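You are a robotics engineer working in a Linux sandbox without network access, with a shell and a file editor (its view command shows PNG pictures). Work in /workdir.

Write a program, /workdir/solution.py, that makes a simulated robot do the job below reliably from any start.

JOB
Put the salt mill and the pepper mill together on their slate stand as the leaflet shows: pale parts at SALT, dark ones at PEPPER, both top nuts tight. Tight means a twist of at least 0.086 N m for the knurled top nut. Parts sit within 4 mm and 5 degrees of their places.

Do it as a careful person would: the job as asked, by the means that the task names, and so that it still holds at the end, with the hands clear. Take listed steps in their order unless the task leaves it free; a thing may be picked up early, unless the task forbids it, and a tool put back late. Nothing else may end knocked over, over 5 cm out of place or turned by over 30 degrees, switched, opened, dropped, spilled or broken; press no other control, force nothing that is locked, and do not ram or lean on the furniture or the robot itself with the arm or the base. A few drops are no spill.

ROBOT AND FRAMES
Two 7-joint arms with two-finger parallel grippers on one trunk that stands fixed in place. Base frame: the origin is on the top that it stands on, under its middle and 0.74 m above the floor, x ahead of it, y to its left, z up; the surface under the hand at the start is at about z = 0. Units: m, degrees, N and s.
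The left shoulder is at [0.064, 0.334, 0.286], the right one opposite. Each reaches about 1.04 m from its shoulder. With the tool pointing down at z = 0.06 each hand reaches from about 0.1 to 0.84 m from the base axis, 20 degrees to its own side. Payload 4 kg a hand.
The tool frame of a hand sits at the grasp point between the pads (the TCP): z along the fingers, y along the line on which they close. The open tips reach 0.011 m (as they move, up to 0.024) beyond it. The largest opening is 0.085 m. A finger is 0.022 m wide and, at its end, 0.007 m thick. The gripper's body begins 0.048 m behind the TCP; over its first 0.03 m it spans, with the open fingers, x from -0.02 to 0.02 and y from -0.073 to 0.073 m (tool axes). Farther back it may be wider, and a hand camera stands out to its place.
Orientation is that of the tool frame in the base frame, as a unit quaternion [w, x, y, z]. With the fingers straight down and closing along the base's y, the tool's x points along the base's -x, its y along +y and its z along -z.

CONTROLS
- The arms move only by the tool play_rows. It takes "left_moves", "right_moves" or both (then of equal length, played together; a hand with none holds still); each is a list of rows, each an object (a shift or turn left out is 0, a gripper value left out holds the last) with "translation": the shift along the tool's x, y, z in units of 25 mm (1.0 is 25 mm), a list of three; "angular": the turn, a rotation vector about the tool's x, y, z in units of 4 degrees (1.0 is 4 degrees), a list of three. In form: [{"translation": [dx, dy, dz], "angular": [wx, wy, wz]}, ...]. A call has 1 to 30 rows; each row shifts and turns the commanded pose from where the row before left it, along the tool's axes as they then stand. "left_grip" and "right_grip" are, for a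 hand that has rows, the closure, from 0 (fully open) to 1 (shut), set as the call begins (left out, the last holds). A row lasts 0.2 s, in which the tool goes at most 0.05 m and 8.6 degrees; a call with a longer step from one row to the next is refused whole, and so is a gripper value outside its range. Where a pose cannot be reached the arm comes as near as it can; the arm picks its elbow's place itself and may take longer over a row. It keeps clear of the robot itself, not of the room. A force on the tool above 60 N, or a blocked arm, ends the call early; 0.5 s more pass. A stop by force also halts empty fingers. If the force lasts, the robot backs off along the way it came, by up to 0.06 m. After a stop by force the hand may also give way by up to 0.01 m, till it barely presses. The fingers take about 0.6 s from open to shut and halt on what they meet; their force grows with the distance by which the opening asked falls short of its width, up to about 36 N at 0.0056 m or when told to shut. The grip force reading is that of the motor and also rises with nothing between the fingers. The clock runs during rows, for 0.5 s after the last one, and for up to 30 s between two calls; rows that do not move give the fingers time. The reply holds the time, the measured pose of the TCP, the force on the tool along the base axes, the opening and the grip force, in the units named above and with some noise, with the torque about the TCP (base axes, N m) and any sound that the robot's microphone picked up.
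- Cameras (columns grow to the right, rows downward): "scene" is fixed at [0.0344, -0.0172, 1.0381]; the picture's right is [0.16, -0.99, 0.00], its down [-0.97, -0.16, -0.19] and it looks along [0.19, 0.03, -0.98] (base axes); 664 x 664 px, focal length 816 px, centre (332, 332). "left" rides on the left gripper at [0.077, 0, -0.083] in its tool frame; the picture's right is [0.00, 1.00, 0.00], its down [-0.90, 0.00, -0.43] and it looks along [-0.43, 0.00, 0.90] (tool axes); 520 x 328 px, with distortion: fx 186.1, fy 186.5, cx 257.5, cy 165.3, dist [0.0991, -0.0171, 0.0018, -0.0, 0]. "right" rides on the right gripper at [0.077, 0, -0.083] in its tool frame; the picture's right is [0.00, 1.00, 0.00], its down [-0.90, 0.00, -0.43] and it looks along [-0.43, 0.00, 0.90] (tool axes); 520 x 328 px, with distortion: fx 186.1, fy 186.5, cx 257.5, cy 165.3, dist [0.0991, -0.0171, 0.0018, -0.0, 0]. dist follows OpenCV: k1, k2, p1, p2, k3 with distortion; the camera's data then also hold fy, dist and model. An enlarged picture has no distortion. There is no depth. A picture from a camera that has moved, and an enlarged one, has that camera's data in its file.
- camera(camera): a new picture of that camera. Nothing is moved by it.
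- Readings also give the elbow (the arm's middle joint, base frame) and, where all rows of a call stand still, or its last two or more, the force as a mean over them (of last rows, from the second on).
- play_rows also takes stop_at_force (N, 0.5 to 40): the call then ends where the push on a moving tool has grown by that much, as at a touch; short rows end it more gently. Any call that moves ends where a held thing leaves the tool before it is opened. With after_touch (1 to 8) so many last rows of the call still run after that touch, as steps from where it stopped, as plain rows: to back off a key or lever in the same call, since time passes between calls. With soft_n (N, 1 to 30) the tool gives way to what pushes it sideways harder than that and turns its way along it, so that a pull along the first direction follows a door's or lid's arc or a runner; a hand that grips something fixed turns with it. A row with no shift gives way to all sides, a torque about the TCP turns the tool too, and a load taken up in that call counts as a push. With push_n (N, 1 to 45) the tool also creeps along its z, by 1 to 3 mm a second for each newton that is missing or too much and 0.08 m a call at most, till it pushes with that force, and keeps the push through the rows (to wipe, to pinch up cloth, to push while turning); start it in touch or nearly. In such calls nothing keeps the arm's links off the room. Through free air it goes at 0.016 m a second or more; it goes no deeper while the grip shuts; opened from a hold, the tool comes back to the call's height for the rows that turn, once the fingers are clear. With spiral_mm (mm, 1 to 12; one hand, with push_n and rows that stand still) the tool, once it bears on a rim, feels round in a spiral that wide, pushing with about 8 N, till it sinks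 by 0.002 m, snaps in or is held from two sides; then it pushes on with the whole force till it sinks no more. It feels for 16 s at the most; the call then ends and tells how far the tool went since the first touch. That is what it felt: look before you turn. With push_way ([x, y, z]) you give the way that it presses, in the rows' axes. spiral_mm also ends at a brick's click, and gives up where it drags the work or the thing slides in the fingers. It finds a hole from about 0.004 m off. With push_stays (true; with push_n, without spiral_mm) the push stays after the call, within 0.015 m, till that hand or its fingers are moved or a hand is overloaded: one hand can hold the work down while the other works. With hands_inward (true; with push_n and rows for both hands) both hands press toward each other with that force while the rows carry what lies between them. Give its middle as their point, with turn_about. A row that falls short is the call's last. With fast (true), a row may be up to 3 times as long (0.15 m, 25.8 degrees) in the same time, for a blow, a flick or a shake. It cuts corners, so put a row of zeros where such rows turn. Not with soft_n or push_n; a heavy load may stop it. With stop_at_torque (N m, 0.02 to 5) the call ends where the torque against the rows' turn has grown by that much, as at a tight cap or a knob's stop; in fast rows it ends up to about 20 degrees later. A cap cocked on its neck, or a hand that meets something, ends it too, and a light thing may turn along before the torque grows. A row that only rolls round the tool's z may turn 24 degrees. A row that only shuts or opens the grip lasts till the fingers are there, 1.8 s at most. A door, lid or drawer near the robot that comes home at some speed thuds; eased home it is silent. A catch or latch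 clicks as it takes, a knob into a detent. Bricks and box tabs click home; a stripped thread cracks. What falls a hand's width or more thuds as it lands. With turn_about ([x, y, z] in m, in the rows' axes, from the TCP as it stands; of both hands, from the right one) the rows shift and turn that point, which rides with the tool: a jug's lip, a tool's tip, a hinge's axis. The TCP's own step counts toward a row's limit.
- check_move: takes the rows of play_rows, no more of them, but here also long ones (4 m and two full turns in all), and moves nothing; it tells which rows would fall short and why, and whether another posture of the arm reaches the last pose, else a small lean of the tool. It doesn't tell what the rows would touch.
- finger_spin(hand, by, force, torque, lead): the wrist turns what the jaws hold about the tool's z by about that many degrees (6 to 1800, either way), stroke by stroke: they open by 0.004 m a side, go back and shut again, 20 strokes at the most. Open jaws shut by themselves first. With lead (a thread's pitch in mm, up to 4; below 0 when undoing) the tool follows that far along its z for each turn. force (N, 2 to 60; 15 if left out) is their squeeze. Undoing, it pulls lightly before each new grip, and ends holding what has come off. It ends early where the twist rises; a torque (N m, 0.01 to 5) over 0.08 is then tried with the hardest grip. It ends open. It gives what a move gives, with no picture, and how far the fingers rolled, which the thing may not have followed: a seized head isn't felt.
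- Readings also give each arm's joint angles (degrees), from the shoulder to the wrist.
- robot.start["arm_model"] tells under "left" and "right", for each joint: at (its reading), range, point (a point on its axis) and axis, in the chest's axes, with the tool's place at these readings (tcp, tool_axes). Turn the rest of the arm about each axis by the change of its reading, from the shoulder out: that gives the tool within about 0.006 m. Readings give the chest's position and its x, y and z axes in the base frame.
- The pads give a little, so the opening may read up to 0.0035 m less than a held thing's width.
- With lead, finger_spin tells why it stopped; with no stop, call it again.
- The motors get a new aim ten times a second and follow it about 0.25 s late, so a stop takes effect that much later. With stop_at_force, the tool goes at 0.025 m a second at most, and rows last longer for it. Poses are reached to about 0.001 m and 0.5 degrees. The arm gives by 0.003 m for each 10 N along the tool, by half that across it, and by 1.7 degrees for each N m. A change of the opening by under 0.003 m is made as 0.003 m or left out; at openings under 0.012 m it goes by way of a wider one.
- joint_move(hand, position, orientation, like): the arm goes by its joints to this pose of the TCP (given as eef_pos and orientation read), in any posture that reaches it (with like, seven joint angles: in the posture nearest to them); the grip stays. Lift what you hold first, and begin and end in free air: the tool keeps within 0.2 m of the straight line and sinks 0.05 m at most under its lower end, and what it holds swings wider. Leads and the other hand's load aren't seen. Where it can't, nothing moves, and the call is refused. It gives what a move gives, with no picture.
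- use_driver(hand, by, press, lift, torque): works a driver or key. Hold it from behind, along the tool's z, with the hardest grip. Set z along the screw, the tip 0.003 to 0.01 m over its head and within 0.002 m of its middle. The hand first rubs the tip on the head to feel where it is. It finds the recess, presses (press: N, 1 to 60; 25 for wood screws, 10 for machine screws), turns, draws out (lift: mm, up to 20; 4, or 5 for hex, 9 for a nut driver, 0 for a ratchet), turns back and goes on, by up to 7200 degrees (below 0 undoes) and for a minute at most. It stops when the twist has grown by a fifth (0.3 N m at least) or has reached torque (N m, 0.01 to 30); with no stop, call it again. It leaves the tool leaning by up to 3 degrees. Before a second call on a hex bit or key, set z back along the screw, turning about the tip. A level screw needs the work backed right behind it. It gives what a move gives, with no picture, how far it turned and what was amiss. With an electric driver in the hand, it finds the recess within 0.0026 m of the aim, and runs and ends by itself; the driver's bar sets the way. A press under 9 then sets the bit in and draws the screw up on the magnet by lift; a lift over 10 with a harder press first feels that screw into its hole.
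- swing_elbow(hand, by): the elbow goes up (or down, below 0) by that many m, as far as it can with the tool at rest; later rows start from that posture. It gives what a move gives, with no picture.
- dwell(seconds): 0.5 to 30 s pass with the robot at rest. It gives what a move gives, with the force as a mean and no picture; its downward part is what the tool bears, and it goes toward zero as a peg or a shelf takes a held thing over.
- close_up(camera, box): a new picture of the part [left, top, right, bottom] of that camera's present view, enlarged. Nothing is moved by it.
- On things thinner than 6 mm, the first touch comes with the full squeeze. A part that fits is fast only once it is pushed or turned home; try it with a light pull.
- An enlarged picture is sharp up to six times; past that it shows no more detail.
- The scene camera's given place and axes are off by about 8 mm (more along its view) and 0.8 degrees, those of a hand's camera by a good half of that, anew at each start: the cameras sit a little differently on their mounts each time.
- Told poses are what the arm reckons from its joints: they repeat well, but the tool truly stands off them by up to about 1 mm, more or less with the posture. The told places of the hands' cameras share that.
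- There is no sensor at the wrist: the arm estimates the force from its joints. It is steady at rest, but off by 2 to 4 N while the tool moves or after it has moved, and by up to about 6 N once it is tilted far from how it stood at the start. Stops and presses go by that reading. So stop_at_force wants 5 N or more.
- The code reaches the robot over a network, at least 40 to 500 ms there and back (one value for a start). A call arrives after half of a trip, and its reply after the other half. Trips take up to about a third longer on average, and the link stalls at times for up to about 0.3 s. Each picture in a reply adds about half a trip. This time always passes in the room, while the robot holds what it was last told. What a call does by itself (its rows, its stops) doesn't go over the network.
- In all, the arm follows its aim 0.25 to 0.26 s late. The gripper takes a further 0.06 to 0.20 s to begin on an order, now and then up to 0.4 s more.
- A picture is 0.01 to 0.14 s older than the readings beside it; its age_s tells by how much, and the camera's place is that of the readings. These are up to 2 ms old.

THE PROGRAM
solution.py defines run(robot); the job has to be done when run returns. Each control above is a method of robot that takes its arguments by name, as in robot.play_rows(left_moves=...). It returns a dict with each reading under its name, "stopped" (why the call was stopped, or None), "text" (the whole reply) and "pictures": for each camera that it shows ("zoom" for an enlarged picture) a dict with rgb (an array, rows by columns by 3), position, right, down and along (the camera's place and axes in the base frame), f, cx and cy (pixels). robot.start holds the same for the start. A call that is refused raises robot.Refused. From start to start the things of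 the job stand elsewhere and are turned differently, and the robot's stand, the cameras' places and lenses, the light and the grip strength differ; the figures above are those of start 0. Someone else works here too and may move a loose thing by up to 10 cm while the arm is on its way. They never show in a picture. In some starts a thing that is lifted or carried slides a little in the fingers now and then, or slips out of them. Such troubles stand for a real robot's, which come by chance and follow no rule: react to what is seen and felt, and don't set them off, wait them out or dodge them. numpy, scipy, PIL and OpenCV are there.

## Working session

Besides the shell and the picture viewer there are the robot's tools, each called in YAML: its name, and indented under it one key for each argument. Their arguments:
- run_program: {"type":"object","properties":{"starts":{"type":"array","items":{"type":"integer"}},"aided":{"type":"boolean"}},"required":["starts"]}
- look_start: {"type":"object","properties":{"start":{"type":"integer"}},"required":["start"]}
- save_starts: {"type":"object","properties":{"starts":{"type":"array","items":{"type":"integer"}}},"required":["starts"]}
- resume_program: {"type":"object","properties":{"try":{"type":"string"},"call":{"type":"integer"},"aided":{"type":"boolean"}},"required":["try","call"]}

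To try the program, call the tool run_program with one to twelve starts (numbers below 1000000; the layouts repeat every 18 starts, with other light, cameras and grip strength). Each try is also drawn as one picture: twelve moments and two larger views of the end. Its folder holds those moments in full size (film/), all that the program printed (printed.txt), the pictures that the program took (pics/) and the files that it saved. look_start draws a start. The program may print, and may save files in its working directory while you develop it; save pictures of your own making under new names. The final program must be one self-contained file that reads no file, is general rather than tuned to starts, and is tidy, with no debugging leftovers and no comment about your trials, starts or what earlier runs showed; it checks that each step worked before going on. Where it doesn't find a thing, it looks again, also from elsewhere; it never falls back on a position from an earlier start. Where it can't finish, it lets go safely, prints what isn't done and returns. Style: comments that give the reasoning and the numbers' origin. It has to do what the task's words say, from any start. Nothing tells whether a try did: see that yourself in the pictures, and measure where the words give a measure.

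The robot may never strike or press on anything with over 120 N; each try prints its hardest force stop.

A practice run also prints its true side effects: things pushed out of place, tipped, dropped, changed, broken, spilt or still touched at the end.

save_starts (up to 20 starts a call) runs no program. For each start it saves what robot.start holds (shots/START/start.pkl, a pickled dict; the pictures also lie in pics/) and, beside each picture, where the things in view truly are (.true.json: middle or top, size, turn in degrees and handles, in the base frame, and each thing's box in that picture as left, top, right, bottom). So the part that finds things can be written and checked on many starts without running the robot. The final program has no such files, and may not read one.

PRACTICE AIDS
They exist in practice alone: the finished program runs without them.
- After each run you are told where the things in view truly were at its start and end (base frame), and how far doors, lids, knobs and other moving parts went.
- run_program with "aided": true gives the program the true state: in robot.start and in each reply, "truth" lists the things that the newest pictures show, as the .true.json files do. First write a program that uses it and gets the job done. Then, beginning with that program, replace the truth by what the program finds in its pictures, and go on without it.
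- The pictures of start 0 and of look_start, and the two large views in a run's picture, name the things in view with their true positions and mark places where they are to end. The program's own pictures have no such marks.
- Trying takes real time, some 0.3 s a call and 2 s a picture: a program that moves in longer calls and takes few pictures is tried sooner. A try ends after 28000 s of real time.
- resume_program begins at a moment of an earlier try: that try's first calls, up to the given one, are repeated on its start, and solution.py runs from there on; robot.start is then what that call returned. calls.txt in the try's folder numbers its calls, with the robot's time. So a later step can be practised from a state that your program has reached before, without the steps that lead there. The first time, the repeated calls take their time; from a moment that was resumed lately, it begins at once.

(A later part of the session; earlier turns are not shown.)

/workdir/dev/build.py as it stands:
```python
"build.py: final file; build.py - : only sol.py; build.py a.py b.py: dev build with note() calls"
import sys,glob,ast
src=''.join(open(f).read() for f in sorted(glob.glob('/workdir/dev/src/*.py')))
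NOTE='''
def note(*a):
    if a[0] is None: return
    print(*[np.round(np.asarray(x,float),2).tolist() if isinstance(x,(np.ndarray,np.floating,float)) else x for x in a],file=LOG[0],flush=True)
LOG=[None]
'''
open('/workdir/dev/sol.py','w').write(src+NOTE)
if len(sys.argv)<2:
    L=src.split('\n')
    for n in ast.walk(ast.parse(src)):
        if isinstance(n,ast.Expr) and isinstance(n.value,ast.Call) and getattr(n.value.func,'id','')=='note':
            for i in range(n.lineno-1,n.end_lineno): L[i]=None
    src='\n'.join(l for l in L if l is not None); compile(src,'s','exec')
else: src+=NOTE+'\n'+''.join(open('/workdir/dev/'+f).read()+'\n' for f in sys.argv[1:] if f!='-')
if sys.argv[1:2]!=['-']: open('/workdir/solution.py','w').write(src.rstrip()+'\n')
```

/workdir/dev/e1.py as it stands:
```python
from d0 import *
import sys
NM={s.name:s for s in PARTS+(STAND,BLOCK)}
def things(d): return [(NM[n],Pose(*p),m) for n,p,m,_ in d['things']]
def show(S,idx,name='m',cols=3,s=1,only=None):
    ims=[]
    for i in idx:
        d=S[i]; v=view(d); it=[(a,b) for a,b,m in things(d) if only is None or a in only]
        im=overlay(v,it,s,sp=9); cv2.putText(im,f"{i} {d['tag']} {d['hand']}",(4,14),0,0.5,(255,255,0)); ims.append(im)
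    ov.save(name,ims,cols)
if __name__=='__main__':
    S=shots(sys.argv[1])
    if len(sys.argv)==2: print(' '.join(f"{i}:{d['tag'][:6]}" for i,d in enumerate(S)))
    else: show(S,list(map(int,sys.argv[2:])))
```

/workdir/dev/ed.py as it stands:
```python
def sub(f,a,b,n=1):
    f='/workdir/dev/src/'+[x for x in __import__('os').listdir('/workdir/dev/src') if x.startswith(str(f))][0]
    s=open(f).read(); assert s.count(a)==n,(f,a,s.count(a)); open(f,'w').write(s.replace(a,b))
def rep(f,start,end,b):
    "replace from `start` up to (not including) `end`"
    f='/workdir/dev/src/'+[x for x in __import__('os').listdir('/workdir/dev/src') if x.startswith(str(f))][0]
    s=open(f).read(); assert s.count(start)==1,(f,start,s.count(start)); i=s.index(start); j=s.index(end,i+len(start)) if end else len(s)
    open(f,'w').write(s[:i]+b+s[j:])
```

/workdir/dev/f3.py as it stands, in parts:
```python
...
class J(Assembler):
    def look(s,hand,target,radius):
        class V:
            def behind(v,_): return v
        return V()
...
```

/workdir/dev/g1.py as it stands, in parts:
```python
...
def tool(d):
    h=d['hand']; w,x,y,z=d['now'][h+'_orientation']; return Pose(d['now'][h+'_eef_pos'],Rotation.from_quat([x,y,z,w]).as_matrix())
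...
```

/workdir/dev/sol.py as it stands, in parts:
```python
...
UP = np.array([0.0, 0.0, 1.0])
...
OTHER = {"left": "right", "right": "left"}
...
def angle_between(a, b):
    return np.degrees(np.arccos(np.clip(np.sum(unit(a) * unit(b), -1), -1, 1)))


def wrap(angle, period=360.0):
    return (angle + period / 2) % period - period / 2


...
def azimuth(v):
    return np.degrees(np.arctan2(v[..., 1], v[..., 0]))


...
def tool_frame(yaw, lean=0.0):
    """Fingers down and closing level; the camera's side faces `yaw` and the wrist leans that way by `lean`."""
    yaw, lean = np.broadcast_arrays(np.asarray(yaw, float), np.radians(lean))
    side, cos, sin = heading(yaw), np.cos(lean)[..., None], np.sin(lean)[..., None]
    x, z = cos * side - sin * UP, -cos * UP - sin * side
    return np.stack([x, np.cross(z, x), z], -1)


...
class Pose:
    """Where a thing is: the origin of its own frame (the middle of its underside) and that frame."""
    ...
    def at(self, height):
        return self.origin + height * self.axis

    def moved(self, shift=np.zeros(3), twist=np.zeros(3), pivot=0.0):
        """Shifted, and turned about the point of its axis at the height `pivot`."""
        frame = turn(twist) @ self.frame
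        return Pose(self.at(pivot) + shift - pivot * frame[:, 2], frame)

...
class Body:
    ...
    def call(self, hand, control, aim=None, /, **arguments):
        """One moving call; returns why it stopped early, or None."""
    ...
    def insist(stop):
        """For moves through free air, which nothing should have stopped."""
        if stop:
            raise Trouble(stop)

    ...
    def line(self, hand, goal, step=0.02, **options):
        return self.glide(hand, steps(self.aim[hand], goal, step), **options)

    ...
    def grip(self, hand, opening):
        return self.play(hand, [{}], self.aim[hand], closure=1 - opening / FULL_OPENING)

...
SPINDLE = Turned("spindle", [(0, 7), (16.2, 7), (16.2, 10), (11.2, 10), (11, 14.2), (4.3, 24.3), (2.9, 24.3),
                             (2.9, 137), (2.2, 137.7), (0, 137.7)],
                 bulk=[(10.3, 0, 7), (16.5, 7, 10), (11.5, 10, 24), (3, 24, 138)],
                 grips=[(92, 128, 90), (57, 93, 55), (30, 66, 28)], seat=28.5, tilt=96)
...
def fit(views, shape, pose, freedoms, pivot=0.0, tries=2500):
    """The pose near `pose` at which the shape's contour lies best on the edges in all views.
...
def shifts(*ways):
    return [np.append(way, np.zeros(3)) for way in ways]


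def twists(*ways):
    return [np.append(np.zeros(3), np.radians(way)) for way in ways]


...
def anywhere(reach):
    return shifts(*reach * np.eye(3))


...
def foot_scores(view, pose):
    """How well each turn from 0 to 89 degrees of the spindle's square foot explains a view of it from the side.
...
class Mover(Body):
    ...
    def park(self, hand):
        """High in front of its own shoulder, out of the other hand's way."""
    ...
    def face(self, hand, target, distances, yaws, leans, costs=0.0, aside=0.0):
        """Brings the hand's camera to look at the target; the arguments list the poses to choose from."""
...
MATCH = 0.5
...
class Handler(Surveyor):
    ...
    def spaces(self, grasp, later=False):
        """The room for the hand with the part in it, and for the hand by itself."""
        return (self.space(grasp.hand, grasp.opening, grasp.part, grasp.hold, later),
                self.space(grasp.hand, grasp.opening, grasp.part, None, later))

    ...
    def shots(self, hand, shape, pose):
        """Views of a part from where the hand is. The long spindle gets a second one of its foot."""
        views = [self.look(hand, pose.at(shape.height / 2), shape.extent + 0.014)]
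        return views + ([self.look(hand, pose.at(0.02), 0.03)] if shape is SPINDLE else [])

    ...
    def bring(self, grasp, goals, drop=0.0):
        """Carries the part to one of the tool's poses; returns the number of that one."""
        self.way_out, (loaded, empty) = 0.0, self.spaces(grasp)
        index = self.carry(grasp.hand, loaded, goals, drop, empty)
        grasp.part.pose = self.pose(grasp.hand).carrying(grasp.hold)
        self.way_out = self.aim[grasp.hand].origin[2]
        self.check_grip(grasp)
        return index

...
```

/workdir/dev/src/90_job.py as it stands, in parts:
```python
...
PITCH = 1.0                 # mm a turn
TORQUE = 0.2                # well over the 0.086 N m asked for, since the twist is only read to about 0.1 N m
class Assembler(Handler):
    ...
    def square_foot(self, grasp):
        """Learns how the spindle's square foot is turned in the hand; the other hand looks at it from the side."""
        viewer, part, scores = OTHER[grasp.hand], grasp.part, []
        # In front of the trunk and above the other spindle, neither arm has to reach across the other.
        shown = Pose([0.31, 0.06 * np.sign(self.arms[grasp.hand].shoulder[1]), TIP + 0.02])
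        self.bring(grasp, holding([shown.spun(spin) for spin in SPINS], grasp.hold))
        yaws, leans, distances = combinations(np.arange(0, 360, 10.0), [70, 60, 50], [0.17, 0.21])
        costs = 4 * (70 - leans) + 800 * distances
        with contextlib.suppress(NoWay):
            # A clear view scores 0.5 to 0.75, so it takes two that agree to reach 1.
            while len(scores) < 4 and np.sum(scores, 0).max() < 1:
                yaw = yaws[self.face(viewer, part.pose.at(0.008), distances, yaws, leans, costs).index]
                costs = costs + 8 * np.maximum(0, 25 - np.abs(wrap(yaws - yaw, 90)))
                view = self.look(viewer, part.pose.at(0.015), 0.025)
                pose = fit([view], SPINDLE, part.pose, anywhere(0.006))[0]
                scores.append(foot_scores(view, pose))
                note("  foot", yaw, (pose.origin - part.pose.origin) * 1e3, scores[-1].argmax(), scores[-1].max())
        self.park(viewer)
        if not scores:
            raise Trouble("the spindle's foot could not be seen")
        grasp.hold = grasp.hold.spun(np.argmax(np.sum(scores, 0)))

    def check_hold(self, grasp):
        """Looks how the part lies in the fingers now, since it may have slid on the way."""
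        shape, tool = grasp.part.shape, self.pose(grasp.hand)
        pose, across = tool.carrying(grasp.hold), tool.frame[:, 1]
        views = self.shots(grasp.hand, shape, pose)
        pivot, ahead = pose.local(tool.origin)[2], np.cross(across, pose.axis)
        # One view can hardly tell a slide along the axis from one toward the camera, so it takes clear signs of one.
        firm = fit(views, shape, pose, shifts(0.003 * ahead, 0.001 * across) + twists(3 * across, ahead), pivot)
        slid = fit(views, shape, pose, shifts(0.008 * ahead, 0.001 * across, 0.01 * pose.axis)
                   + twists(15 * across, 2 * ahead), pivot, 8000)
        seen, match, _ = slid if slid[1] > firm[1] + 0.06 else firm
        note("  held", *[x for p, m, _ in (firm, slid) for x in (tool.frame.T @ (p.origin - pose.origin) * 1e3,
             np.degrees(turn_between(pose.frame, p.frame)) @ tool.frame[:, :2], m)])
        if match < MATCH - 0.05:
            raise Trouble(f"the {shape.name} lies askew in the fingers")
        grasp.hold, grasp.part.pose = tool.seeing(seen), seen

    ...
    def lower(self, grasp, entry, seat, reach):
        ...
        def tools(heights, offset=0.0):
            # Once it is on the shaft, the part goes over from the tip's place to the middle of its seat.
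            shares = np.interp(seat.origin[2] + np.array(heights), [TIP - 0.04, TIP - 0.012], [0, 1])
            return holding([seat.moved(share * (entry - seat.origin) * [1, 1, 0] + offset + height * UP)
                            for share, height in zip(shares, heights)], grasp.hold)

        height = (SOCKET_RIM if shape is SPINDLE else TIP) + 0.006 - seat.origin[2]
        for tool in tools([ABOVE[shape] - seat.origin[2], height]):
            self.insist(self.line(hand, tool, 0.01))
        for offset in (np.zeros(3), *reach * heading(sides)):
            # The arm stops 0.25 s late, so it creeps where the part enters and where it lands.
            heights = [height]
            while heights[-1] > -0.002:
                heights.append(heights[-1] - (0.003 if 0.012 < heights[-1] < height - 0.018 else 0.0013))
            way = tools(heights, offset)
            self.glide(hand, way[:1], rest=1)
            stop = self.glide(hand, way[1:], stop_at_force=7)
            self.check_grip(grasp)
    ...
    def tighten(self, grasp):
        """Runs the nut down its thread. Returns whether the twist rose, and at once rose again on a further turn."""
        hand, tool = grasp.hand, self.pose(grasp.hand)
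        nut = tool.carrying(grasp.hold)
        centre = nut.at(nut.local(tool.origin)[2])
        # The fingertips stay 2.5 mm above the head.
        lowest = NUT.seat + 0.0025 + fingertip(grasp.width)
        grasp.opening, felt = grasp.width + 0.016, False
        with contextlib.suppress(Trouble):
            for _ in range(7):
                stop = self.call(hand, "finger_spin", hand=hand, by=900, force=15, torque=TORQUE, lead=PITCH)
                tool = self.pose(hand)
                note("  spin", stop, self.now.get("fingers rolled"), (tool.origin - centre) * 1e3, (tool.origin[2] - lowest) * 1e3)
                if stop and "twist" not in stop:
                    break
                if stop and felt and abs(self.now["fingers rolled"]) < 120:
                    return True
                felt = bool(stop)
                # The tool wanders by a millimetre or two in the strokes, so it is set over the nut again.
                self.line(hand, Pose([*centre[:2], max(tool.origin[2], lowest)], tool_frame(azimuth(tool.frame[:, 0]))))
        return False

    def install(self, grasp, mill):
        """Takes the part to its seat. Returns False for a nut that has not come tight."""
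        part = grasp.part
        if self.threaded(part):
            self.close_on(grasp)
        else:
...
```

```bash
cd /workdir/dev; export OMP_NUM_THREADS=1; cat > /tmp/p.py <<'EOF'
from ed import *
rep(90,'''            # A clear view scores 0.5 to 0.75, so it takes two''','''        if not scores:''','''            for attempt in range(5):
                yaw = yaws[self.face(viewer, part.pose.at(0.008), distances, yaws, leans, costs).index]
                costs = costs + 8 * np.maximum(0, 25 - np.abs(wrap(yaws - yaw, 90)))
                view = self.look(viewer, part.pose.at(0.015), 0.025)
                pose, match, _ = fit([view], SPINDLE, part.pose, anywhere(0.006))
                if attempt == 0 and match < MATCH + 0.1:        # not plainly where it should hang
                    self.check_hold(grasp)
                    continue
                scores.append(foot_scores(view, pose))
                note("  foot", yaw, (pose.origin - part.pose.origin) * 1e3, scores[-1].argmax(), scores[-1].max())
                # A clear view scores 0.5 to 0.75, so it takes two that agree to reach 1.
                if np.sum(scores, 0).max() > 1:
                    break
''')
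rep(90,'''        # One view can hardly tell a slide''','''        note("  held"''','''        firm = fit(views, shape, pose, shifts(0.003 * ahead, 0.001 * across) + twists(3 * across, ahead), pivot)
        loose = shifts(0.008 * ahead, 0.001 * across, 0.01 * pose.axis) + twists(15 * across, 2 * ahead)
        # The spindle's smooth shaft can run through the pads for up to 4 cm before they lose it.
        slid = max((fit(views, shape, pose.moved(-run * pose.axis), loose, pivot + run, 8000)
                    for run in ((0, 0.025) if shape is SPINDLE else (0,))), key=lambda result: result[1])
        # One view can hardly tell a slide along the axis from one toward the camera, so it takes clear signs of one.
        seen, match, _ = slid if slid[1] > firm[1] + 0.15 or firm[1] < MATCH else firm
''')
sub(90,'''            self.insist(self.line(hand, tool, 0.01))
        for offset''','''            self.insist(self.line(hand, tool, 0.01, stop_at_force=15))
        for offset''')
rep(90,'''        grasp.opening, felt = grasp.width + 0.016, False''','''        return False

    def install''','''        grasp.opening, felt = grasp.width + 0.016, False

        def square_up():
            now = self.pose(hand)
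            self.line(hand, Pose([*centre[:2], max(now.origin[2], lowest)], tool_frame(azimuth(now.frame[:, 0]))))

        with contextlib.suppress(Trouble):
            if angle_between(tool.axis, -UP) > 3:       # a leaning tool would climb off the nut in the strokes
                self.grip(hand, grasp.width + 0.008)
                square_up()
            for _ in range(7):
                stop = self.call(hand, "finger_spin", hand=hand, by=900, force=15, torque=TORQUE, lead=PITCH)
                note("  spin", stop, self.now.get("fingers rolled"), (self.pose(hand).origin - centre) * 1e3, (self.pose(hand).origin[2] - lowest) * 1e3)
                if stop and "twist" not in stop:
                    break
                if stop and felt and abs(self.now["fingers rolled"]) < 120:
                    return True
                felt = bool(stop)
                square_up()                             # the tool wanders by a millimetre or two in the strokes
''')
sub(85,'''        self.way_out, (loaded, empty) = 0.0, self.spaces(grasp)
''','''        self.park(OTHER[grasp.hand])
        self.way_out, (loaded, empty) = 0.0, self.spaces(grasp)
''')
EOF
PYTHONPATH=. python3 /tmp/p.py; python3 build.py -; sed -n 10,60p src/90_job.py; timeout 200 python3 f3.py 5 2>&1 | tail -2
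```

```text
    def square_foot(self, grasp):
        """Learns how the spindle's square foot is turned in the hand; the other hand looks at it from the side."""
        viewer, part, scores = OTHER[grasp.hand], grasp.part, []
        # In front of the trunk and above the other spindle, neither arm has to reach across the other.
        shown = Pose([0.31, 0.06 * np.sign(self.arms[grasp.hand].shoulder[1]), TIP + 0.02])
        self.bring(grasp, holding([shown.spun(spin) for spin in SPINS], grasp.hold))
        yaws, leans, distances = combinations(np.arange(0, 360, 10.0), [70, 60, 50], [0.17, 0.21])
        costs = 4 * (70 - leans) + 800 * distances
        with contextlib.suppress(NoWay):
            for attempt in range(5):
                yaw = yaws[self.face(viewer, part.pose.at(0.008), distances, yaws, leans, costs).index]
                costs = costs + 8 * np.maximum(0, 25 - np.abs(wrap(yaws - yaw, 90)))
                view = self.look(viewer, part.pose.at(0.015), 0.025)
                pose, match, _ = fit([view], SPINDLE, part.pose, anywhere(0.006))
                if attempt == 0 and match < MATCH + 0.1:        # not plainly where it should hang
                    self.check_hold(grasp)
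                    continue
                scores.append(foot_scores(view, pose))
                note("  foot", yaw, (pose.origin - part.pose.origin) * 1e3, scores[-1].argmax(), scores[-1].max())
                # A clear view scores 0.5 to 0.75, so it takes two that agree to reach 1.
                if np.sum(scores, 0).max() > 1:
                    break
        if not scores:
            raise Trouble("the spindle's foot could not be seen")
        grasp.hold = grasp.hold.spun(np.argmax(np.sum(scores, 0)))

    def check_hold(self, grasp):
        """Looks how the part lies in the fingers now, since it may have slid on the way."""
        shape, tool = grasp.part.shape, self.pose(grasp.hand)
        pose, across = tool.carrying(grasp.hold), tool.frame[:, 1]
        views = self.shots(grasp.hand, shape, pose)
        pivot, ahead = pose.local(tool.origin)[2], np.cross(across, pose.axis)
        firm = fit(views, shape, pose, shifts(0.003 * ahead, 0.001 * across) + twists(3 * across, ahead), pivot)
        loose = shifts(0.008 * ahead, 0.001 * across, 0.01 * pose.axis) + twists(15 * across, 2 * ahead)
        # The spindle's smooth shaft can run through the pads for up to 4 cm before they lose it.
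        slid = max((fit(views, shape, pose.moved(-run * pose.axis), loose, pivot + run, 8000)
                    for run in ((0, 0.025) if shape is SPINDLE else (0,))), key=lambda result: result[1])
        # One view can hardly tell a slide along the axis from one toward the camera, so it takes clear signs of one.
        seen, match, _ = slid if slid[1] > firm[1] + 0.15 or firm[1] < MATCH else firm
        note("  held", *[x for p, m, _ in (firm, slid) for x in (tool.frame.T @ (p.origin - pose.origin) * 1e3,
             np.degrees(turn_between(pose.frame, p.frame)) @ tool.frame[:, :2], m)])
        if match < MATCH - 0.05:
            raise Trouble(f"the {shape.name} lies askew in the fingers")
        grasp.hold, grasp.part.pose = tool.seeing(seen), seen

    def sight(self, grasp, mill):
        """Where the part must enter and where it is to sit, seen from the same place as the part itself."""
        hand, shape = grasp.hand, grasp.part.shape
        seat = self.seat(hand, shape, mill)
        if shape is SPINDLE:
            views = [self.look(hand, seat.origin, 0.045).behind(grasp.part.solids())]
5 336 563 33 sp:l0 sp:l0 gr:r-25 gr:l-25 ba:r-10 ba:r-20 dr:r-10B dr:r0 he:r-20 he:l-10 to:l0 to:l0 []
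```

```bash
cd /workdir/dev; python3 build.py k.py
```

```text
(no output)
```

run_program:
  starts: [117,118,119,120,121,122]

```text
start 117: the program ran to its end; ended at 2015 s after 696 calls; force stops 0; side effects: none; picture: runs/034_start117/film.png
truly, at the start (base frame, m): mill spindle middle [0.467, -0.094, 0.069], turned 99.0 degrees; salt grinding ring middle [0.111, -0.098, 0.007], turned -134.0 degrees; salt mill barrel middle [0.351, 0.075, 0.046], turned 176.0 degrees; drive plate middle [0.157, 0.09, 0.006], turned 129.0 degrees; salt mill head middle [0.275, -0.246, 0.02], turned -37.0 degrees; mill spindle middle [0.363, -0.152, 0.069], turned 95.0 degrees; pepper grinding ring middle [0.275, 0.222, 0.007], turned 178.0 degrees; pepper mill barrel middle [0.422, -0.262, 0.046], turned -172.0 degrees; drive plate middle [0.084, -0.186, 0.006], turned 170.0 degrees; pepper mill head middle [0.354, 0.283, 0.02], turned 155.0 degrees; knurled top nut middle [0.392, 0.154, 0.009], turned -179.0 degrees; knurled top nut middle [0.421, -0.152, 0.009], turned 115.0 degrees; spindle block middle [0.373, -0.04, 0.009], turned -90.0 degrees; leaflet middle [0.603, -0.018, 0.133], turned -89.0 degrees; slate mill stand middle [0.248, -0.04, 0.018], turned -90.0 degrees
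truly, at the end (base frame, m): salt mill barrel middle [0.257, 0.016, 0.072], turned -154.0 degrees; salt mill head middle [0.257, 0.015, 0.138], turned 48.0 degrees; pepper grinding ring middle [0.256, -0.096, 0.046], turned 176.0 degrees; pepper mill barrel middle [0.255, -0.096, 0.072], turned -148.0 degrees; pepper mill head middle [0.257, -0.095, 0.138], turned 149.0 degrees; knurled top nut middle [0.256, 0.015, 0.166], turned 150.0 degrees; knurled top nut middle [0.256, -0.095, 0.166], turned 84.0 degrees; star face plate middle [0.348, -0.498, 0.01], turned -54.0 degrees
salt mill, barrel: stopped in row 5 (left hand): the held thing left the tool; the commanded pose is now the measured one; looking again
salt mill, drive plate: the drive plate is not in the fingers; looking again
undone [] clock 2014.4 cpu 252.682844765 rss 419

start 118: the program ran to its end; ended at 1423 s after 522 calls; force stops 0; side effects: none; picture: runs/034_start118/film.png
truly, at the start (base frame, m): mill spindle middle [0.41, 0.149, 0.069], turned -25.0 degrees; salt grinding ring middle [0.46, -0.178, 0.007], turned 90.0 degrees; salt mill barrel middle [0.36, -0.296, 0.046], turned -70.0 degrees; drive plate middle [0.455, -0.017, 0.006], turned -50.0 degrees; salt mill head middle [0.201, -0.257, 0.02], turned -71.0 degrees; mill spindle middle [0.218, -0.339, 0.069], turned 13.0 degrees; pepper grinding ring middle [0.343, 0.023, 0.007], turned 40.0 degrees; pepper mill barrel middle [0.36, -0.21, 0.046], turned -93.0 degrees; drive plate middle [0.155, -0.144, 0.006], turned 137.0 degrees; pepper mill head middle [0.032, 0.116, 0.02], turned -81.0 degrees; knurled top nut middle [0.157, 0.197, 0.009], turned 18.0 degrees; knurled top nut middle [0.294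, -0.263, 0.009], turned 92.0 degrees; leaflet middle [0.608, -0.071, 0.133], turned -90.0 degrees; spindle block middle [0.373, -0.09, 0.009], turned -90.0 degrees; slate mill stand middle [0.248, -0.09, 0.018], turned -90.0 degrees
truly, at the end (base frame, m): mill spindle middle [0.256, -0.035, 0.098], turned -3.0 degrees; salt grinding ring middle [0.257, -0.035, 0.046], turned 90.0 degrees; salt mill barrel middle [0.257, -0.035, 0.072], turned -73.0 degrees; drive plate middle [0.257, -0.035, 0.12], turned -54.0 degrees; salt mill head middle [0.257, -0.035, 0.138], turned 15.0 degrees; pepper grinding ring middle [0.256, -0.145, 0.046], turned 39.0 degrees; pepper mill barrel middle [0.256, -0.146, 0.072], turned -95.0 degrees; pepper mill head middle [0.257, -0.144, 0.138], turned -44.0 degrees; knurled top nut middle [0.256, -0.035, 0.166], turned -15.0 degrees; knurled top nut middle [0.256, -0.145, 0.166], turned 148.0 degrees; star face plate middle [0.348, -0.547, 0.01], turned -54.0 degrees
undone [] clock 1422.9 cpu 95.503274421 rss 384

start 119: the program ran to its end; ended at 2649 s after 1063 calls; force stops 0; side effects: none; picture: runs/034_start119/film.png
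truly, at the start (base frame, m): mill spindle middle [0.467, 0.003, 0.069], turned 67.0 degrees; salt grinding ring middle [0.427, -0.229, 0.007], turned 100.0 degrees; salt mill barrel middle [0.295, 0.235, 0.046], turned 65.0 degrees; drive plate middle [0.45, 0.101, 0.006], turned 47.0 degrees; salt mill head middle [0.181, -0.196, 0.02], turned -175.0 degrees; mill spindle middle [0.354, -0.176, 0.069], turned -69.0 degrees; pepper grinding ring middle [0.157, 0.061, 0.007], turned -23.0 degrees; pepper mill barrel middle [0.306, -0.265, 0.046], turned 172.0 degrees; drive plate middle [0.144, -0.273, 0.006], turned 47.0 degrees; pepper mill head middle [0.136, 0.243, 0.02], turned -10.0 degrees; knurled top nut middle [0.21, 0.107, 0.009], turned -67.0 degrees; knurled top nut middle [0.228, -0.284, 0.009], turned -125.0 degrees; spindle block middle [0.373, -0.04, 0.009], turned -90.0 degrees; slate mill stand middle [0.248, -0.04, 0.018], turned -90.0 degrees; leaflet middle [0.613, -0.097, 0.133], turned -90.0 degrees
truly, at the end (base frame, m): mill spindle middle [0.256, 0.015, 0.098], turned 86.0 degrees; salt mill barrel middle [0.256, 0.016, 0.072], turned 61.0 degrees; drive plate middle [0.256, 0.016, 0.12], turned 43.0 degrees; pepper mill barrel middle [0.256, -0.096, 0.072], turned 166.0 degrees; pepper mill head middle [0.256, -0.095, 0.138], turned 14.0 degrees; knurled top nut middle [0.256, -0.095, 0.166], turned 171.0 degrees; star face plate middle [0.348, -0.498, 0.01], turned -54.0 degrees
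salt mill, grinding ring: the grinding ring is not in the fingers; looking again
salt mill, top nut: stopped in row 5 (left hand): the held thing left the tool; the commanded pose is now the measured one; looking again
salt mill, top nut: the top nut is not where it was put; looking again
pepper mill, top nut: the top nut is not where it was put; looking again
pepper mill, top nut: the top nut is not where it was put; looking again
pepper mill, top nut: the top nut is not where it was put; looking again
undone [] clock 2648.6 cpu 276.324157459 rss 402

start 120: the program ran to its end; ended at 1742 s after 678 calls; force stops 0; side effects: none; picture: runs/034_start120/film.png
truly, at the start (base frame, m): mill spindle middle [0.103, 0.046, 0.069], turned 135.0 degrees; salt grinding ring middle [0.139, -0.136, 0.007], turned 71.0 degrees; salt mill barrel middle [0.328, 0.149, 0.046], turned 21.0 degrees; drive plate middle [0.189, 0.061, 0.006], turned 160.0 degrees; salt mill head middle [0.467, -0.063, 0.02], turned 80.0 degrees; mill spindle middle [0.473, -0.176, 0.069], turned 57.0 degrees; pepper grinding ring middle [0.064, -0.203, 0.007], turned 71.0 degrees; pepper mill barrel middle [0.289, -0.318, 0.046], turned 126.0 degrees; drive plate middle [0.254, 0.049, 0.006], turned 85.0 degrees; pepper mill head middle [0.237, 0.173, 0.02], turned 18.0 degrees; knurled top nut middle [0.383, 0.059, 0.009], turned -143.0 degrees; knurled top nut middle [0.328, -0.225, 0.009], turned -40.0 degrees; leaflet middle [0.624, -0.097, 0.133], turned -89.0 degrees; spindle block middle [0.373, -0.09, 0.009], turned -90.0 degrees; slate mill stand middle [0.248, -0.09, 0.018], turned -90.0 degrees
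truly, at the end (base frame, m): salt mill barrel middle [0.256, -0.035, 0.072], turned 21.0 degrees; salt mill head middle [0.257, -0.035, 0.138], turned 79.0 degrees; mill spindle middle [0.256, -0.145, 0.098], turned 86.0 degrees; pepper mill barrel middle [0.257, -0.145, 0.072], turned 168.0 degrees; drive plate middle [0.257, -0.145, 0.12], turned 70.0 degrees; pepper mill head middle [0.257, -0.145, 0.138], turned -56.0 degrees; knurled top nut middle [0.256, -0.035, 0.166], turned 176.0 degrees; knurled top nut middle [0.256, -0.145, 0.166], turned -71.0 degrees; star face plate middle [0.348, -0.547, 0.01], turned -54.0 degrees
salt mill, grinding ring: stopped in row 5 (right hand): the held thing left the tool; the commanded pose is now the measured one; looking again
salt mill, head: the head is not in the fingers; looking again
undone [] clock 1742.4 cpu 178.146944888 rss 403

start 121: the program ran to its end; ended at 1383 s after 510 calls; force stops 0; side effects: none; picture: runs/034_start121/film.png
truly, at the start (base frame, m): mill spindle middle [0.367, -0.193, 0.069], turned 69.0 degrees; salt grinding ring middle [0.139, -0.151, 0.007], turned 180.0 degrees; salt mill barrel middle [0.374, 0.089, 0.046], turned 21.0 degrees; drive plate middle [0.087, 0.175, 0.006], turned -61.0 degrees; salt mill head middle [0.324, -0.329, 0.02], turned 75.0 degrees; mill spindle middle [0.229, -0.237, 0.069], turned -59.0 degrees; pepper grinding ring middle [0.235, 0.065, 0.007], turned 118.0 degrees; pepper mill barrel middle [0.417, -0.32, 0.046], turned -131.0 degrees; drive plate middle [0.123, 0.016, 0.006], turned 128.0 degrees; pepper mill head middle [0.293, 0.185, 0.02], turned -40.0 degrees; knurled top nut middle [0.293, 0.071, 0.009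], turned -69.0 degrees; knurled top nut middle [0.393, -0.245, 0.009], turned 165.0 degrees; leaflet middle [0.572, -0.091, 0.133], turned -90.0 degrees; spindle block middle [0.373, -0.09, 0.009], turned -90.0 degrees; slate mill stand middle [0.248, -0.09, 0.018], turned -90.0 degrees
truly, at the end (base frame, m): mill spindle middle [0.256, -0.035, 0.098], turned 87.0 degrees; salt mill barrel middle [0.256, -0.035, 0.072], turned 3.0 degrees; salt mill head middle [0.257, -0.035, 0.138], turned 71.0 degrees; pepper grinding ring middle [0.256, -0.144, 0.046], turned 111.0 degrees; pepper mill barrel middle [0.256, -0.145, 0.072], turned -141.0 degrees; pepper mill head middle [0.257, -0.145, 0.138], turned -48.0 degrees; knurled top nut middle [0.256, -0.035, 0.166], turned -97.0 degrees; knurled top nut middle [0.256, -0.145, 0.166], turned 128.0 degrees; star face plate middle [0.348, -0.547, 0.01], turned -54.0 degrees
undone [] clock 1382.6 cpu 95.781437062 rss 365

start 122: the program ran to its end; ended at 2329 s after 855 calls; force stops 0; side effects: none; picture: runs/034_start122/film.png
truly, at the start (base frame, m): mill spindle middle [0.52, -0.108, 0.045], turned -89.0 degrees; salt grinding ring middle [0.358, -0.224, 0.007], turned -79.0 degrees; salt mill barrel middle [0.411, 0.154, 0.046], turned -83.0 degrees; drive plate middle [0.217, 0.196, 0.006], turned -82.0 degrees; salt mill head middle [0.246, -0.19, 0.02], turned -117.0 degrees; mill spindle middle [0.34, -0.105, 0.069], turned -56.0 degrees; pepper grinding ring middle [0.086, 0.052, 0.007], turned -61.0 degrees; pepper mill barrel middle [0.474, 0.059, 0.046], turned -57.0 degrees; drive plate middle [0.438, -0.154, 0.006], turned 149.0 degrees; pepper mill head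 middle [0.136, 0.175, 0.02], turned -81.0 degrees; knurled top nut middle [0.292, 0.172, 0.009], turned 97.0 degrees; knurled top nut middle [0.434, -0.013, 0.009], turned 68.0 degrees; spindle block middle [0.373, 0.01, 0.009], turned -90.0 degrees; slate mill stand middle [0.248, 0.01, 0.018], turned -90.0 degrees; leaflet middle [0.627, 0.01, 0.133], turned -90.0 degrees
truly, at the end (base frame, m): salt mill barrel middle [0.257, 0.066, 0.072], turned -86.0 degrees; salt mill head middle [0.257, 0.065, 0.138], turned -32.0 degrees; pepper mill barrel middle [0.256, -0.046, 0.072], turned -55.0 degrees; pepper mill head middle [0.256, -0.045, 0.138], turned -82.0 degrees; knurled top nut middle [0.256, 0.065, 0.166], turned 52.0 degrees; knurled top nut middle [0.256, -0.045, 0.166], turned 46.0 degrees; star face plate middle [0.348, -0.448, 0.01], turned -54.0 degrees
salt mill, spindle: there is no free way; looking again
salt mill, spindle: there is no free way; looking again
salt mill, grinding ring: the grinding ring is not in the fingers; looking again
pepper mill, grinding ring: a head nearby has been moved; looking again
undone [] clock 2329.2 cpu 242.555484345 rss 450
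```

View /workdir/runs/034_start119/film.png

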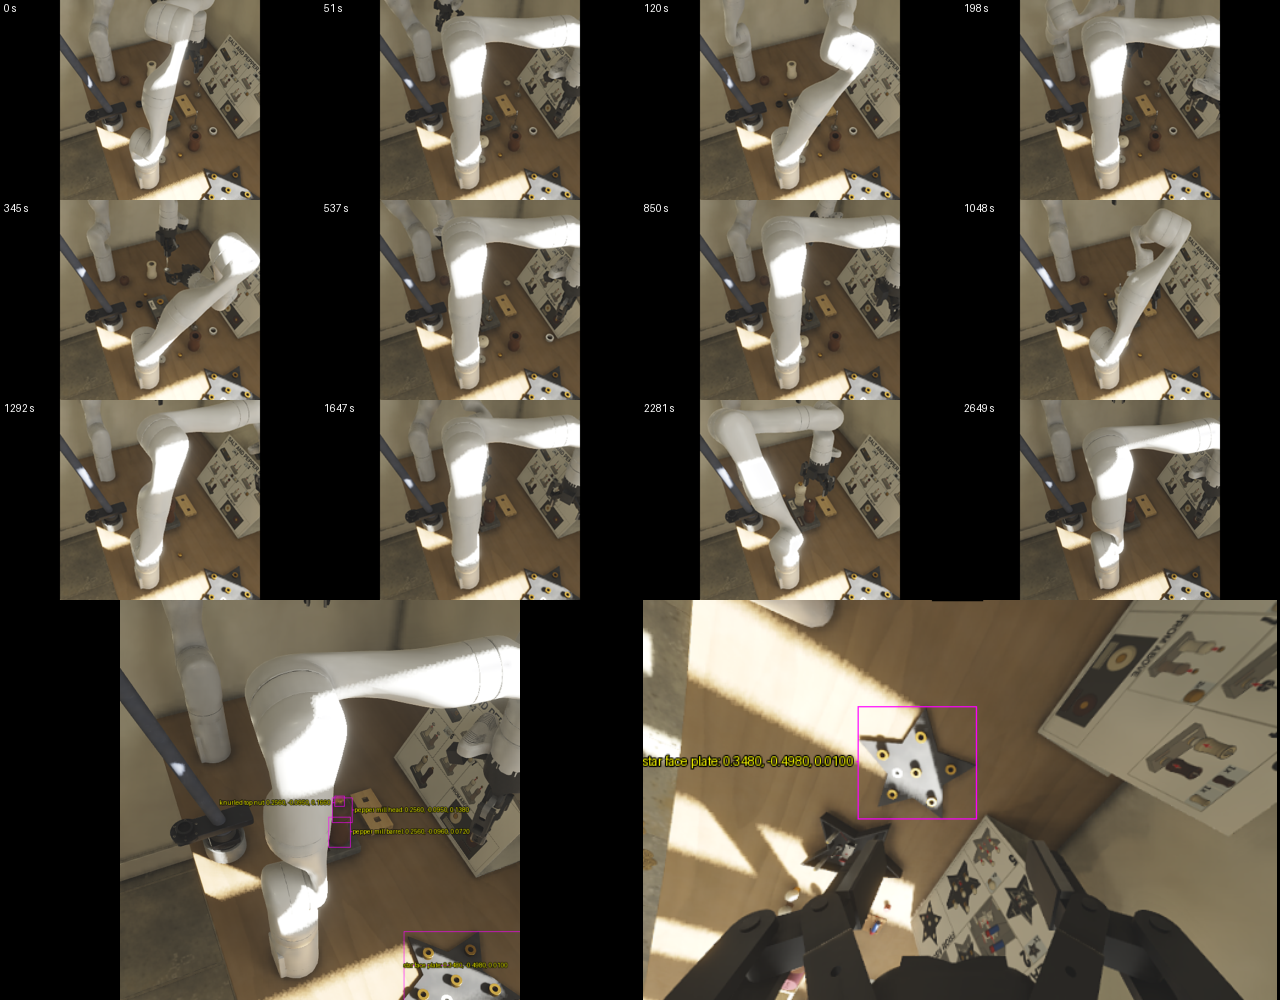

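```bash
cd /workdir/runs; sed -n '/DONE head pepper/,$p' 034_start119/notes.txt | grep -v "^still" | cut -c1-170
```

```text
DONE head pepper 1176.1
grasp top nut left 0 None False 26.77
pick top nut left [0.09, -0.77, 0.0] 0.96 1.0
  grip 20.1 20.0 [0.21, 0.11, 0.33]
TROUBLE 1198.2 stopped in row 5 (left hand): the held thing left the tool; the commanded pose is now the measured one
likely top nut [206.22, 83.4, 8.99] 152.29 0.79
inspect top nut [0.08, -0.12, 0.11] 0.9 1.0 [(150, 0.92), (151, 0.92), (66, 0.74), (21, 0.68), (102, 0.6)]
  drawn left [-0.29, 0.96, 0.0] [-0.53, -0.56, -0.64] [-0.54, -0.25, -0.77] [-1.3, 2.8, -1.1] None
inspect top nut [-0.24, 0.15, -0.27] 0.0 1.0 [(150, 0.02)]
TROUBLE 1406.0 the top nut is not where it was put
likely top nut [206.64, 82.74, 9.68] 157.83 0.88
inspect top nut [-0.55, 0.4, -0.95] 0.68 1.0 [(153, 0.86), (44, 0.71), (25, 0.7), (158, 0.7), (56, 0.66)]
grasp top nut left 0 None False 26.77
pick top nut left [0.5, 0.11, 0.0] 0.96 1.0
  grip 19.2 20.0 [-0.2, 0.05, 0.13]
  held [-0.2, 0.29, -0.0] [-0.1, -0.45] 0.85 [-0.31, 0.28, 1.59] [-0.27, 6.48] 0.96
  tip [-0.72, 0.46, -0.0] 0.96 [-0.36, 1.94, 117.0]
  down [0.0, 0.0] 0.1 [-1.5, -0.4, 2.1] True
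  spin None 900.0 [-1.35, -0.11, -1.9] 4.18
  spin None 840.0 [-0.45, 0.99, -3.7] 2.38
  spin the twist at the wrist rose to the torque asked for 425.0 [-1.15, 0.19, -5.3] 0.78
  spin the twist at the wrist rose to the torque asked for 11.0 [0.35, -0.01, -5.5] 0.58
inspect top nut [0.29, 0.06, -0.6] 0.87 1.0 [(7, 0.9), (1, 0.89), (3, 0.88)]
  home? [0.06, 0.07, -0.68] 0.0
DONE top nut salt 1787.4
  drawn left [-0.28, 0.96, 0.0] [-0.4, -0.41, -0.82] [-0.09, -0.34, 0.1] [0.6, 0.3, 0.8] None
inspect top nut [-0.37, 0.07, -0.35] 0.01 1.0 [(153, 0.03)]
TROUBLE 1826.4 the top nut is not where it was put
likely top nut [207.72, 84.42, 11.39] 8.63 0.89
inspect top nut [-1.13, -0.15, 0.91] 0.6 1.0 [(153, 0.87), (29, 0.77), (164, 0.66), (98, 0.65), (58, 0.65)]
  drawn left [-0.25, 0.97, 0.0] [0.33, 0.09, -0.94] [1.2, 0.24, -1.76] [0.1, -0.7, 0.6] None
inspect top nut [0.18, -0.38, 0.09] 0.0 1.0 [(153, 0.02)]
TROUBLE 1984.0 the top nut is not where it was put
likely top nut [201.13, 86.39, 8.91] 153.01 0.79
inspect top nut [-0.25, -0.41, 0.3] 0.88 1.0 [(154, 0.9), (154, 0.9), (15, 0.8), (93, 0.73), (167, 0.69)]
  drawn left [-0.04, 1.0, 0.0] [-0.65, -0.41, -0.64] [-0.18, 0.01, 1.15] [-1.5, 2.3, 0.0] None
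inspect top nut [0.0, 0.01, -0.01] 0.0 1.0 [(109, 0.17), (11, 0.16), (153, 0.15), (28, 0.15), (164, 0.1)]
TROUBLE 2165.7 the top nut is not where it was put
likely top nut [201.4, 98.52, 10.26] 109.63 0.79
inspect top nut [0.51, -0.83, -1.23] 0.69 1.0 [(90, 0.84), (104, 0.71), (61, 0.69), (23, 0.68), (120, 0.64)]
grasp top nut left 90 90 False 6.25
pick top nut left [0.3, 0.08, 0.0] 0.82 1.0
  grip 20.1 20.0 [-0.35, -0.01, -0.34]
inspect top nut [-0.3, -0.31, -1.4] 0.88 1.0 [(90, 0.9), (90, 0.88), (90, 0.88), (22, 0.76), (22, 0.75)]
grasp top nut left -45 0 False 22.88
pick top nut left [0.71, 0.58, 0.0] 0.86 1.0
  grip 20.1 20.0 [0.33, 0.58, -0.06]
inspect top nut [1.15, -0.09, -5.0] 0.9 1.0 [(1, 0.92), (4, 0.88), (26, 0.85), (178, 0.85), (85, 0.72)]
grasp top nut left 0 None False 26.77
pick top nut left [-0.02, 0.25, 1.04] 0.97 1.0
  grip 19.2 20.0 [-0.13, 0.3, 0.03]
  held [0.16, 0.14, -0.0] [-0.01, -0.8] 0.92 [-0.21, 0.11, 1.44] [-0.02, 3.65] 0.95
  tip [-0.16, 0.24, -0.0] 0.94 [-0.49, -0.11, 117.0]
  down [0.0, 0.0] 0.41 [0.5, 1.3, 6.8] False
  spin None 900.0 [-1.97, 1.92, -3.0] 3.28
  spin None 900.0 [-0.57, 1.22, -6.3] -0.02
  spin the twist at the wrist rose to the torque asked for 376.0 [0.43, 0.62, -6.3] -0.02
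  spin the twist at the wrist rose to the torque asked for 12.0 [0.43, 0.12, -6.4] -0.12
inspect top nut [0.11, 0.29, -0.68] 0.88 1.0 [(0, 0.9), (1, 0.88), (22, 0.8)]
  home? [-0.13, 0.14, -0.68] 0.0
DONE top nut pepper 2642.1
```

```bash
cd /workdir/dev; export OMP_NUM_THREADS=1; python3 - <<'EOF'
from e1 import *
S=shots('034_start119')
iv=[i for i,d in enumerate(S) if d['tag']=='views_of']
a=[i for i in iv if 1770<S[i]['clock']<1790][-1:]
b=[i for i in iv if 1370<S[i]['clock']<1400][-1:]
ov_=[i for i,d in enumerate(S) if d['tag']=='overview' and d['clock']>2170 and d['hand']=='left' and abs(d['target'][0]-0.24)<.01 and abs(d['target'][1]-0.1)<.01]
print(a,b,ov_)
show(S,ov_[:1]+a+iv[-2:],only=(),cols=2)
EOF
sed -n '1,/DONE spindle pepper/p' ../runs/034_start122/notes.txt | grep -v "^still\|^found" | cut -c1-170
```

```text
[194] [161] [261]
camera right 4 4 [3.69, -0.99, 3.89] [-0.03, -0.17, -0.34] [247.66, 8.7, 0.0]
camera left 4 4 [-0.67, -3.42, 1.97] [-0.29, 0.33, 0.25] [248.13, 9.7, 0.0]
labels 5.17 4.13
leaflet [530.42, 8.92, 0.0] -0.3 0.7
block [372.37, 9.27, 0.0] -0.02 0.8
likely spindle [517.68, -109.18, 47.92] 57.43 0.67
inspect spindle [0.02, -0.77, -0.57] 0.79 1.0 [(60, 0.81), (60, 0.79), (60, 0.79), (65, 0.69), (57, 0.68)]
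camera left 8 8 [-0.96, -2.57, 2.13] [-0.13, 0.37, 0.23] [248.05, 9.73, 0.0]
camera right 8 8 [2.76, -1.85, 3.6] [-0.18, -0.05, -0.28] [248.0, 8.87, 0.0]
grasp spindle right 55 None False 52.67
pick spindle right [0.53, 0.24, 0.0] 0.8 1.0
  grip 5.7 5.8 [0.3, -0.45, -0.55]
  foot 50.0 [-4.12, -4.18, 0.76] 47 0.71
  foot 80.0 [-0.2, -0.84, 0.59] 45 0.72
TROUBLE 369.1 there is no free way
likely spindle [497.8, -2.39, 14.83] 93.59 0.61
inspect spindle [0.23, -1.66, -1.04] 0.61 1.0 [(95, 0.64), (96, 0.63), (96, 0.62), (89, 0.51), (85, 0.5)]
grasp spindle right -85 None False 47.87
pick spindle right [0.02, 1.01, 0.0] 0.86 0.96
  grip 5.7 5.8 [-0.28, -0.79, 0.1]
TROUBLE 571.4 there is no free way
likely spindle [452.57, -75.77, 25.83] 75.13 0.53
inspect spindle [-2.24, -0.14, 3.08] 0.49 1.0 [(88, 0.72), (88, 0.72), (82, 0.52), (79, 0.51), (97, 0.48)]
grasp spindle right 0 None False 118.14
pick spindle right [-0.98, -0.55, 0.0] 0.9 1.0
  grip 6.0 5.8 [-0.1, -0.18, 0.06]
  foot 50.0 [0.99, 0.79, 0.59] 64 0.59
  foot 80.0 [0.89, 1.14, 0.59] 66 0.61
  held [0.35, -0.15, -0.0] [-0.12, -0.31] 0.84 [0.22, -0.13, 0.41] [-0.17, -0.15] 0.84
  socket [0.04, 0.19, 0.0] 0.95
  down [0.0, 0.0] 0.61 [-0.9, -1.8, 4.9] False
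inspect spindle [-0.05, -0.91, 0.42] 0.77 1.0 [(0, 0.79), (0, 0.77), (0, 0.77), (5, 0.5), (15, 0.28)]
  home? [-0.32, 0.33, 1.03] 0.0
DONE spindle salt 806.2
grasp spindle right -45 None False 82.52
pick spindle right [1.86, -1.46, 0.0] 0.82 1.0
  grip 5.7 5.8 [-0.18, 0.39, -0.42]
  foot 50.0 [2.07, 0.48, 1.45] 79 0.66
  foot 80.0 [0.51, -4.77, 1.07] 76 0.62
  held [-1.02, 0.08, -1.02] [-0.32, -0.71] 0.59 [14.77, -1.45, 7.26] [0.26, 7.13] 0.6
  socket [0.37, -0.35, 0.0] 0.92
  down [0.0, 0.0] 0.08 [-2.0, 1.1, -0.9] True
inspect spindle [0.62, 0.02, 1.68] 0.68 1.0 [(1, 0.72), (2, 0.7), (2, 0.7), (8, 0.38), (54, 0.33)]
  home? [-0.11, 0.36, 1.77] 0.0
DONE spindle pepper 881.4
```

View /workdir/v/m.png

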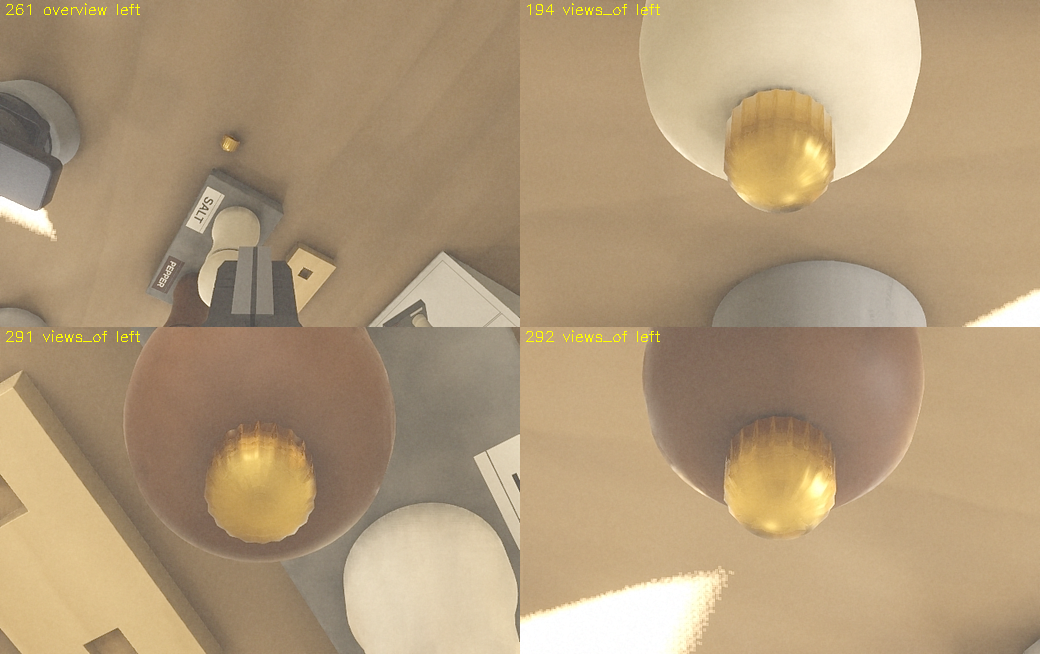

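```bash
cd /workdir/dev; export OMP_NUM_THREADS=1; cat fake.py | head -70; python3 - <<'EOF'
from e1 import *
S=shots('034_start122')
print(' '.join(f"{i}:{d['tag'][:6]}:{d['clock']:.0f}" for i,d in enumerate(S) if 280<d['clock']<400 or 520<d['clock']<610))
EOF
awk '$2>340 && $2<400 || $2>545 && $2<600' ../runs/034_start122/calls.txt | awk '{printf "%s:%s:%s ",$1,$2,$4}'
```

```text
"kinematic stand-in for planning tests"
from sol import *
import pickle,json,glob
class Fake:
    class Refused(Exception): pass
    def __init__(s,n):
        s.start=pickle.load(open(f'/workdir/shots/{n}/start.pkl','rb'))
        s.start['truth']=[t for f in glob.glob(f'/workdir/shots/{n}/pics/*.true.json') for t in json.load(open(f))['things']]
        s.now={k:v for k,v in s.start.items() if k not in('pictures','arm_model')}; s.A={h:Arm(s.start,h) for h in HANDS}; s.calls=0; s.aim={}
        for h in HANDS:
            w,x,y,z=s.now[h+'_orientation']; s.aim[h]=Pose(s.now[h+'_eef_pos'],Rotation.from_quat([x,y,z,w]).as_matrix())
    def put(s,h,q,P):
        q,m=s.A[h].track(q,P.origin,P.frame,5); q=q[0]
        if m[0]>0.002 or s.A[h].slack(q)<0: print('FAKE miss',m,q.round())
        x,y,z,w=Rotation.from_matrix(P.frame).as_quat(); s.aim[h]=P
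        s.now={**s.now,h+'_joint angles':list(q),h+'_eef_pos':list(P.origin),h+'_orientation':[w,x,y,z]}
    def joint_move(s,hand,position,orientation,like):
        w,x,y,z=orientation; s.calls+=1; d=np.abs(np.array(like)-s.now[hand+'_joint angles']).max()
        s.put(hand,np.array(like),Pose(position,Rotation.from_quat([x,y,z,w]).as_matrix())); s.now['clock']+=max(2,d/20); return s.now
    def play_rows(s,**k):
        s.calls+=1
        for h in HANDS:
            for r in k.get(h+'_moves',[]):
                t,a=np.array(r.get('translation',[0,0,0]))*.025,np.array(r.get('angular',[0,0,0]))*4
                assert length(t)<=0.05 and (length(a)<=8.6 or length(a[:2])<1e-6 and abs(a[2])<=24),(t,a)
                s.put(h,np.array(s.now[h+'_joint angles']),s.aim[h].carrying(Pose(t,turn(np.radians(a))))); s.now['clock']+=.2
            if h+'_grip' in k: s.now={**s.now,h+'_opening':0.085*(1-k[h+'_grip'])}
        return s.now
    def close_up(s,camera,box):
        c=dict(s.start['pictures'][camera]); c['rgb']=c['rgb'][:40,:60]; return {'pictures':{'zoom':c}}
33:learn_:288 34:learn_:294 35:learn_:307 36:learn_:319 37:learn_:324 38:learn_:329 39:locate:338 40:locate:338 41:check_:338 42:square:357 43:square:362 44:overvi:398 65:views_:532 66:views_:538 67:views_:548 68:locate:562 69:locate:562 70:check_:562 71:overvi:596 72:overvi:600 73:overvi:603 74:overvi:606 75:overvi:609
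148:340.8:play_rows 149:344.2:play_rows 150:345.6:play_rows 151:347.4:play_rows 152:352.8:play_rows 153:355.1:joint_move 154:357.2:joint_move 155:357.5:close_up 156:360.0:joint_move 157:362.5:joint_move 158:362.8:close_up 159:366.1:joint_move 160:369.1:joint_move 161:374.0:play_rows 162:376.7:play_rows 163:378.9:play_rows 164:380.3:play_rows 165:382.1:play_rows 166:385.4:joint_move 167:387.8:joint_move 168:390.5:joint_move 169:393.1:joint_move 170:395.5:joint_move 171:398.1:joint_move 172:398.5:close_up 238:548.0:joint_move 239:548.3:close_up 240:551.9:play_rows 241:554.8:joint_move 242:557.5:joint_move 243:560.1:joint_move 244:562.1:joint_move 245:562.4:close_up 246:562.9:close_up 247:563.5:close_up 248:564.8:play_rows 249:568.2:play_rows 250:569.6:play_rows 251:571.4:play_rows 252:578.5:play_rows 253:581.2:play_rows 254:583.3:play_rows 255:584.5:play_rows 256:586.3:play_rows 257:588.5:joint_move 258:590.8:joint_move 259:593.7:joint_move 260:596.4:joint_move 261:596.7:close_up 262:599.6:joint_move 
```

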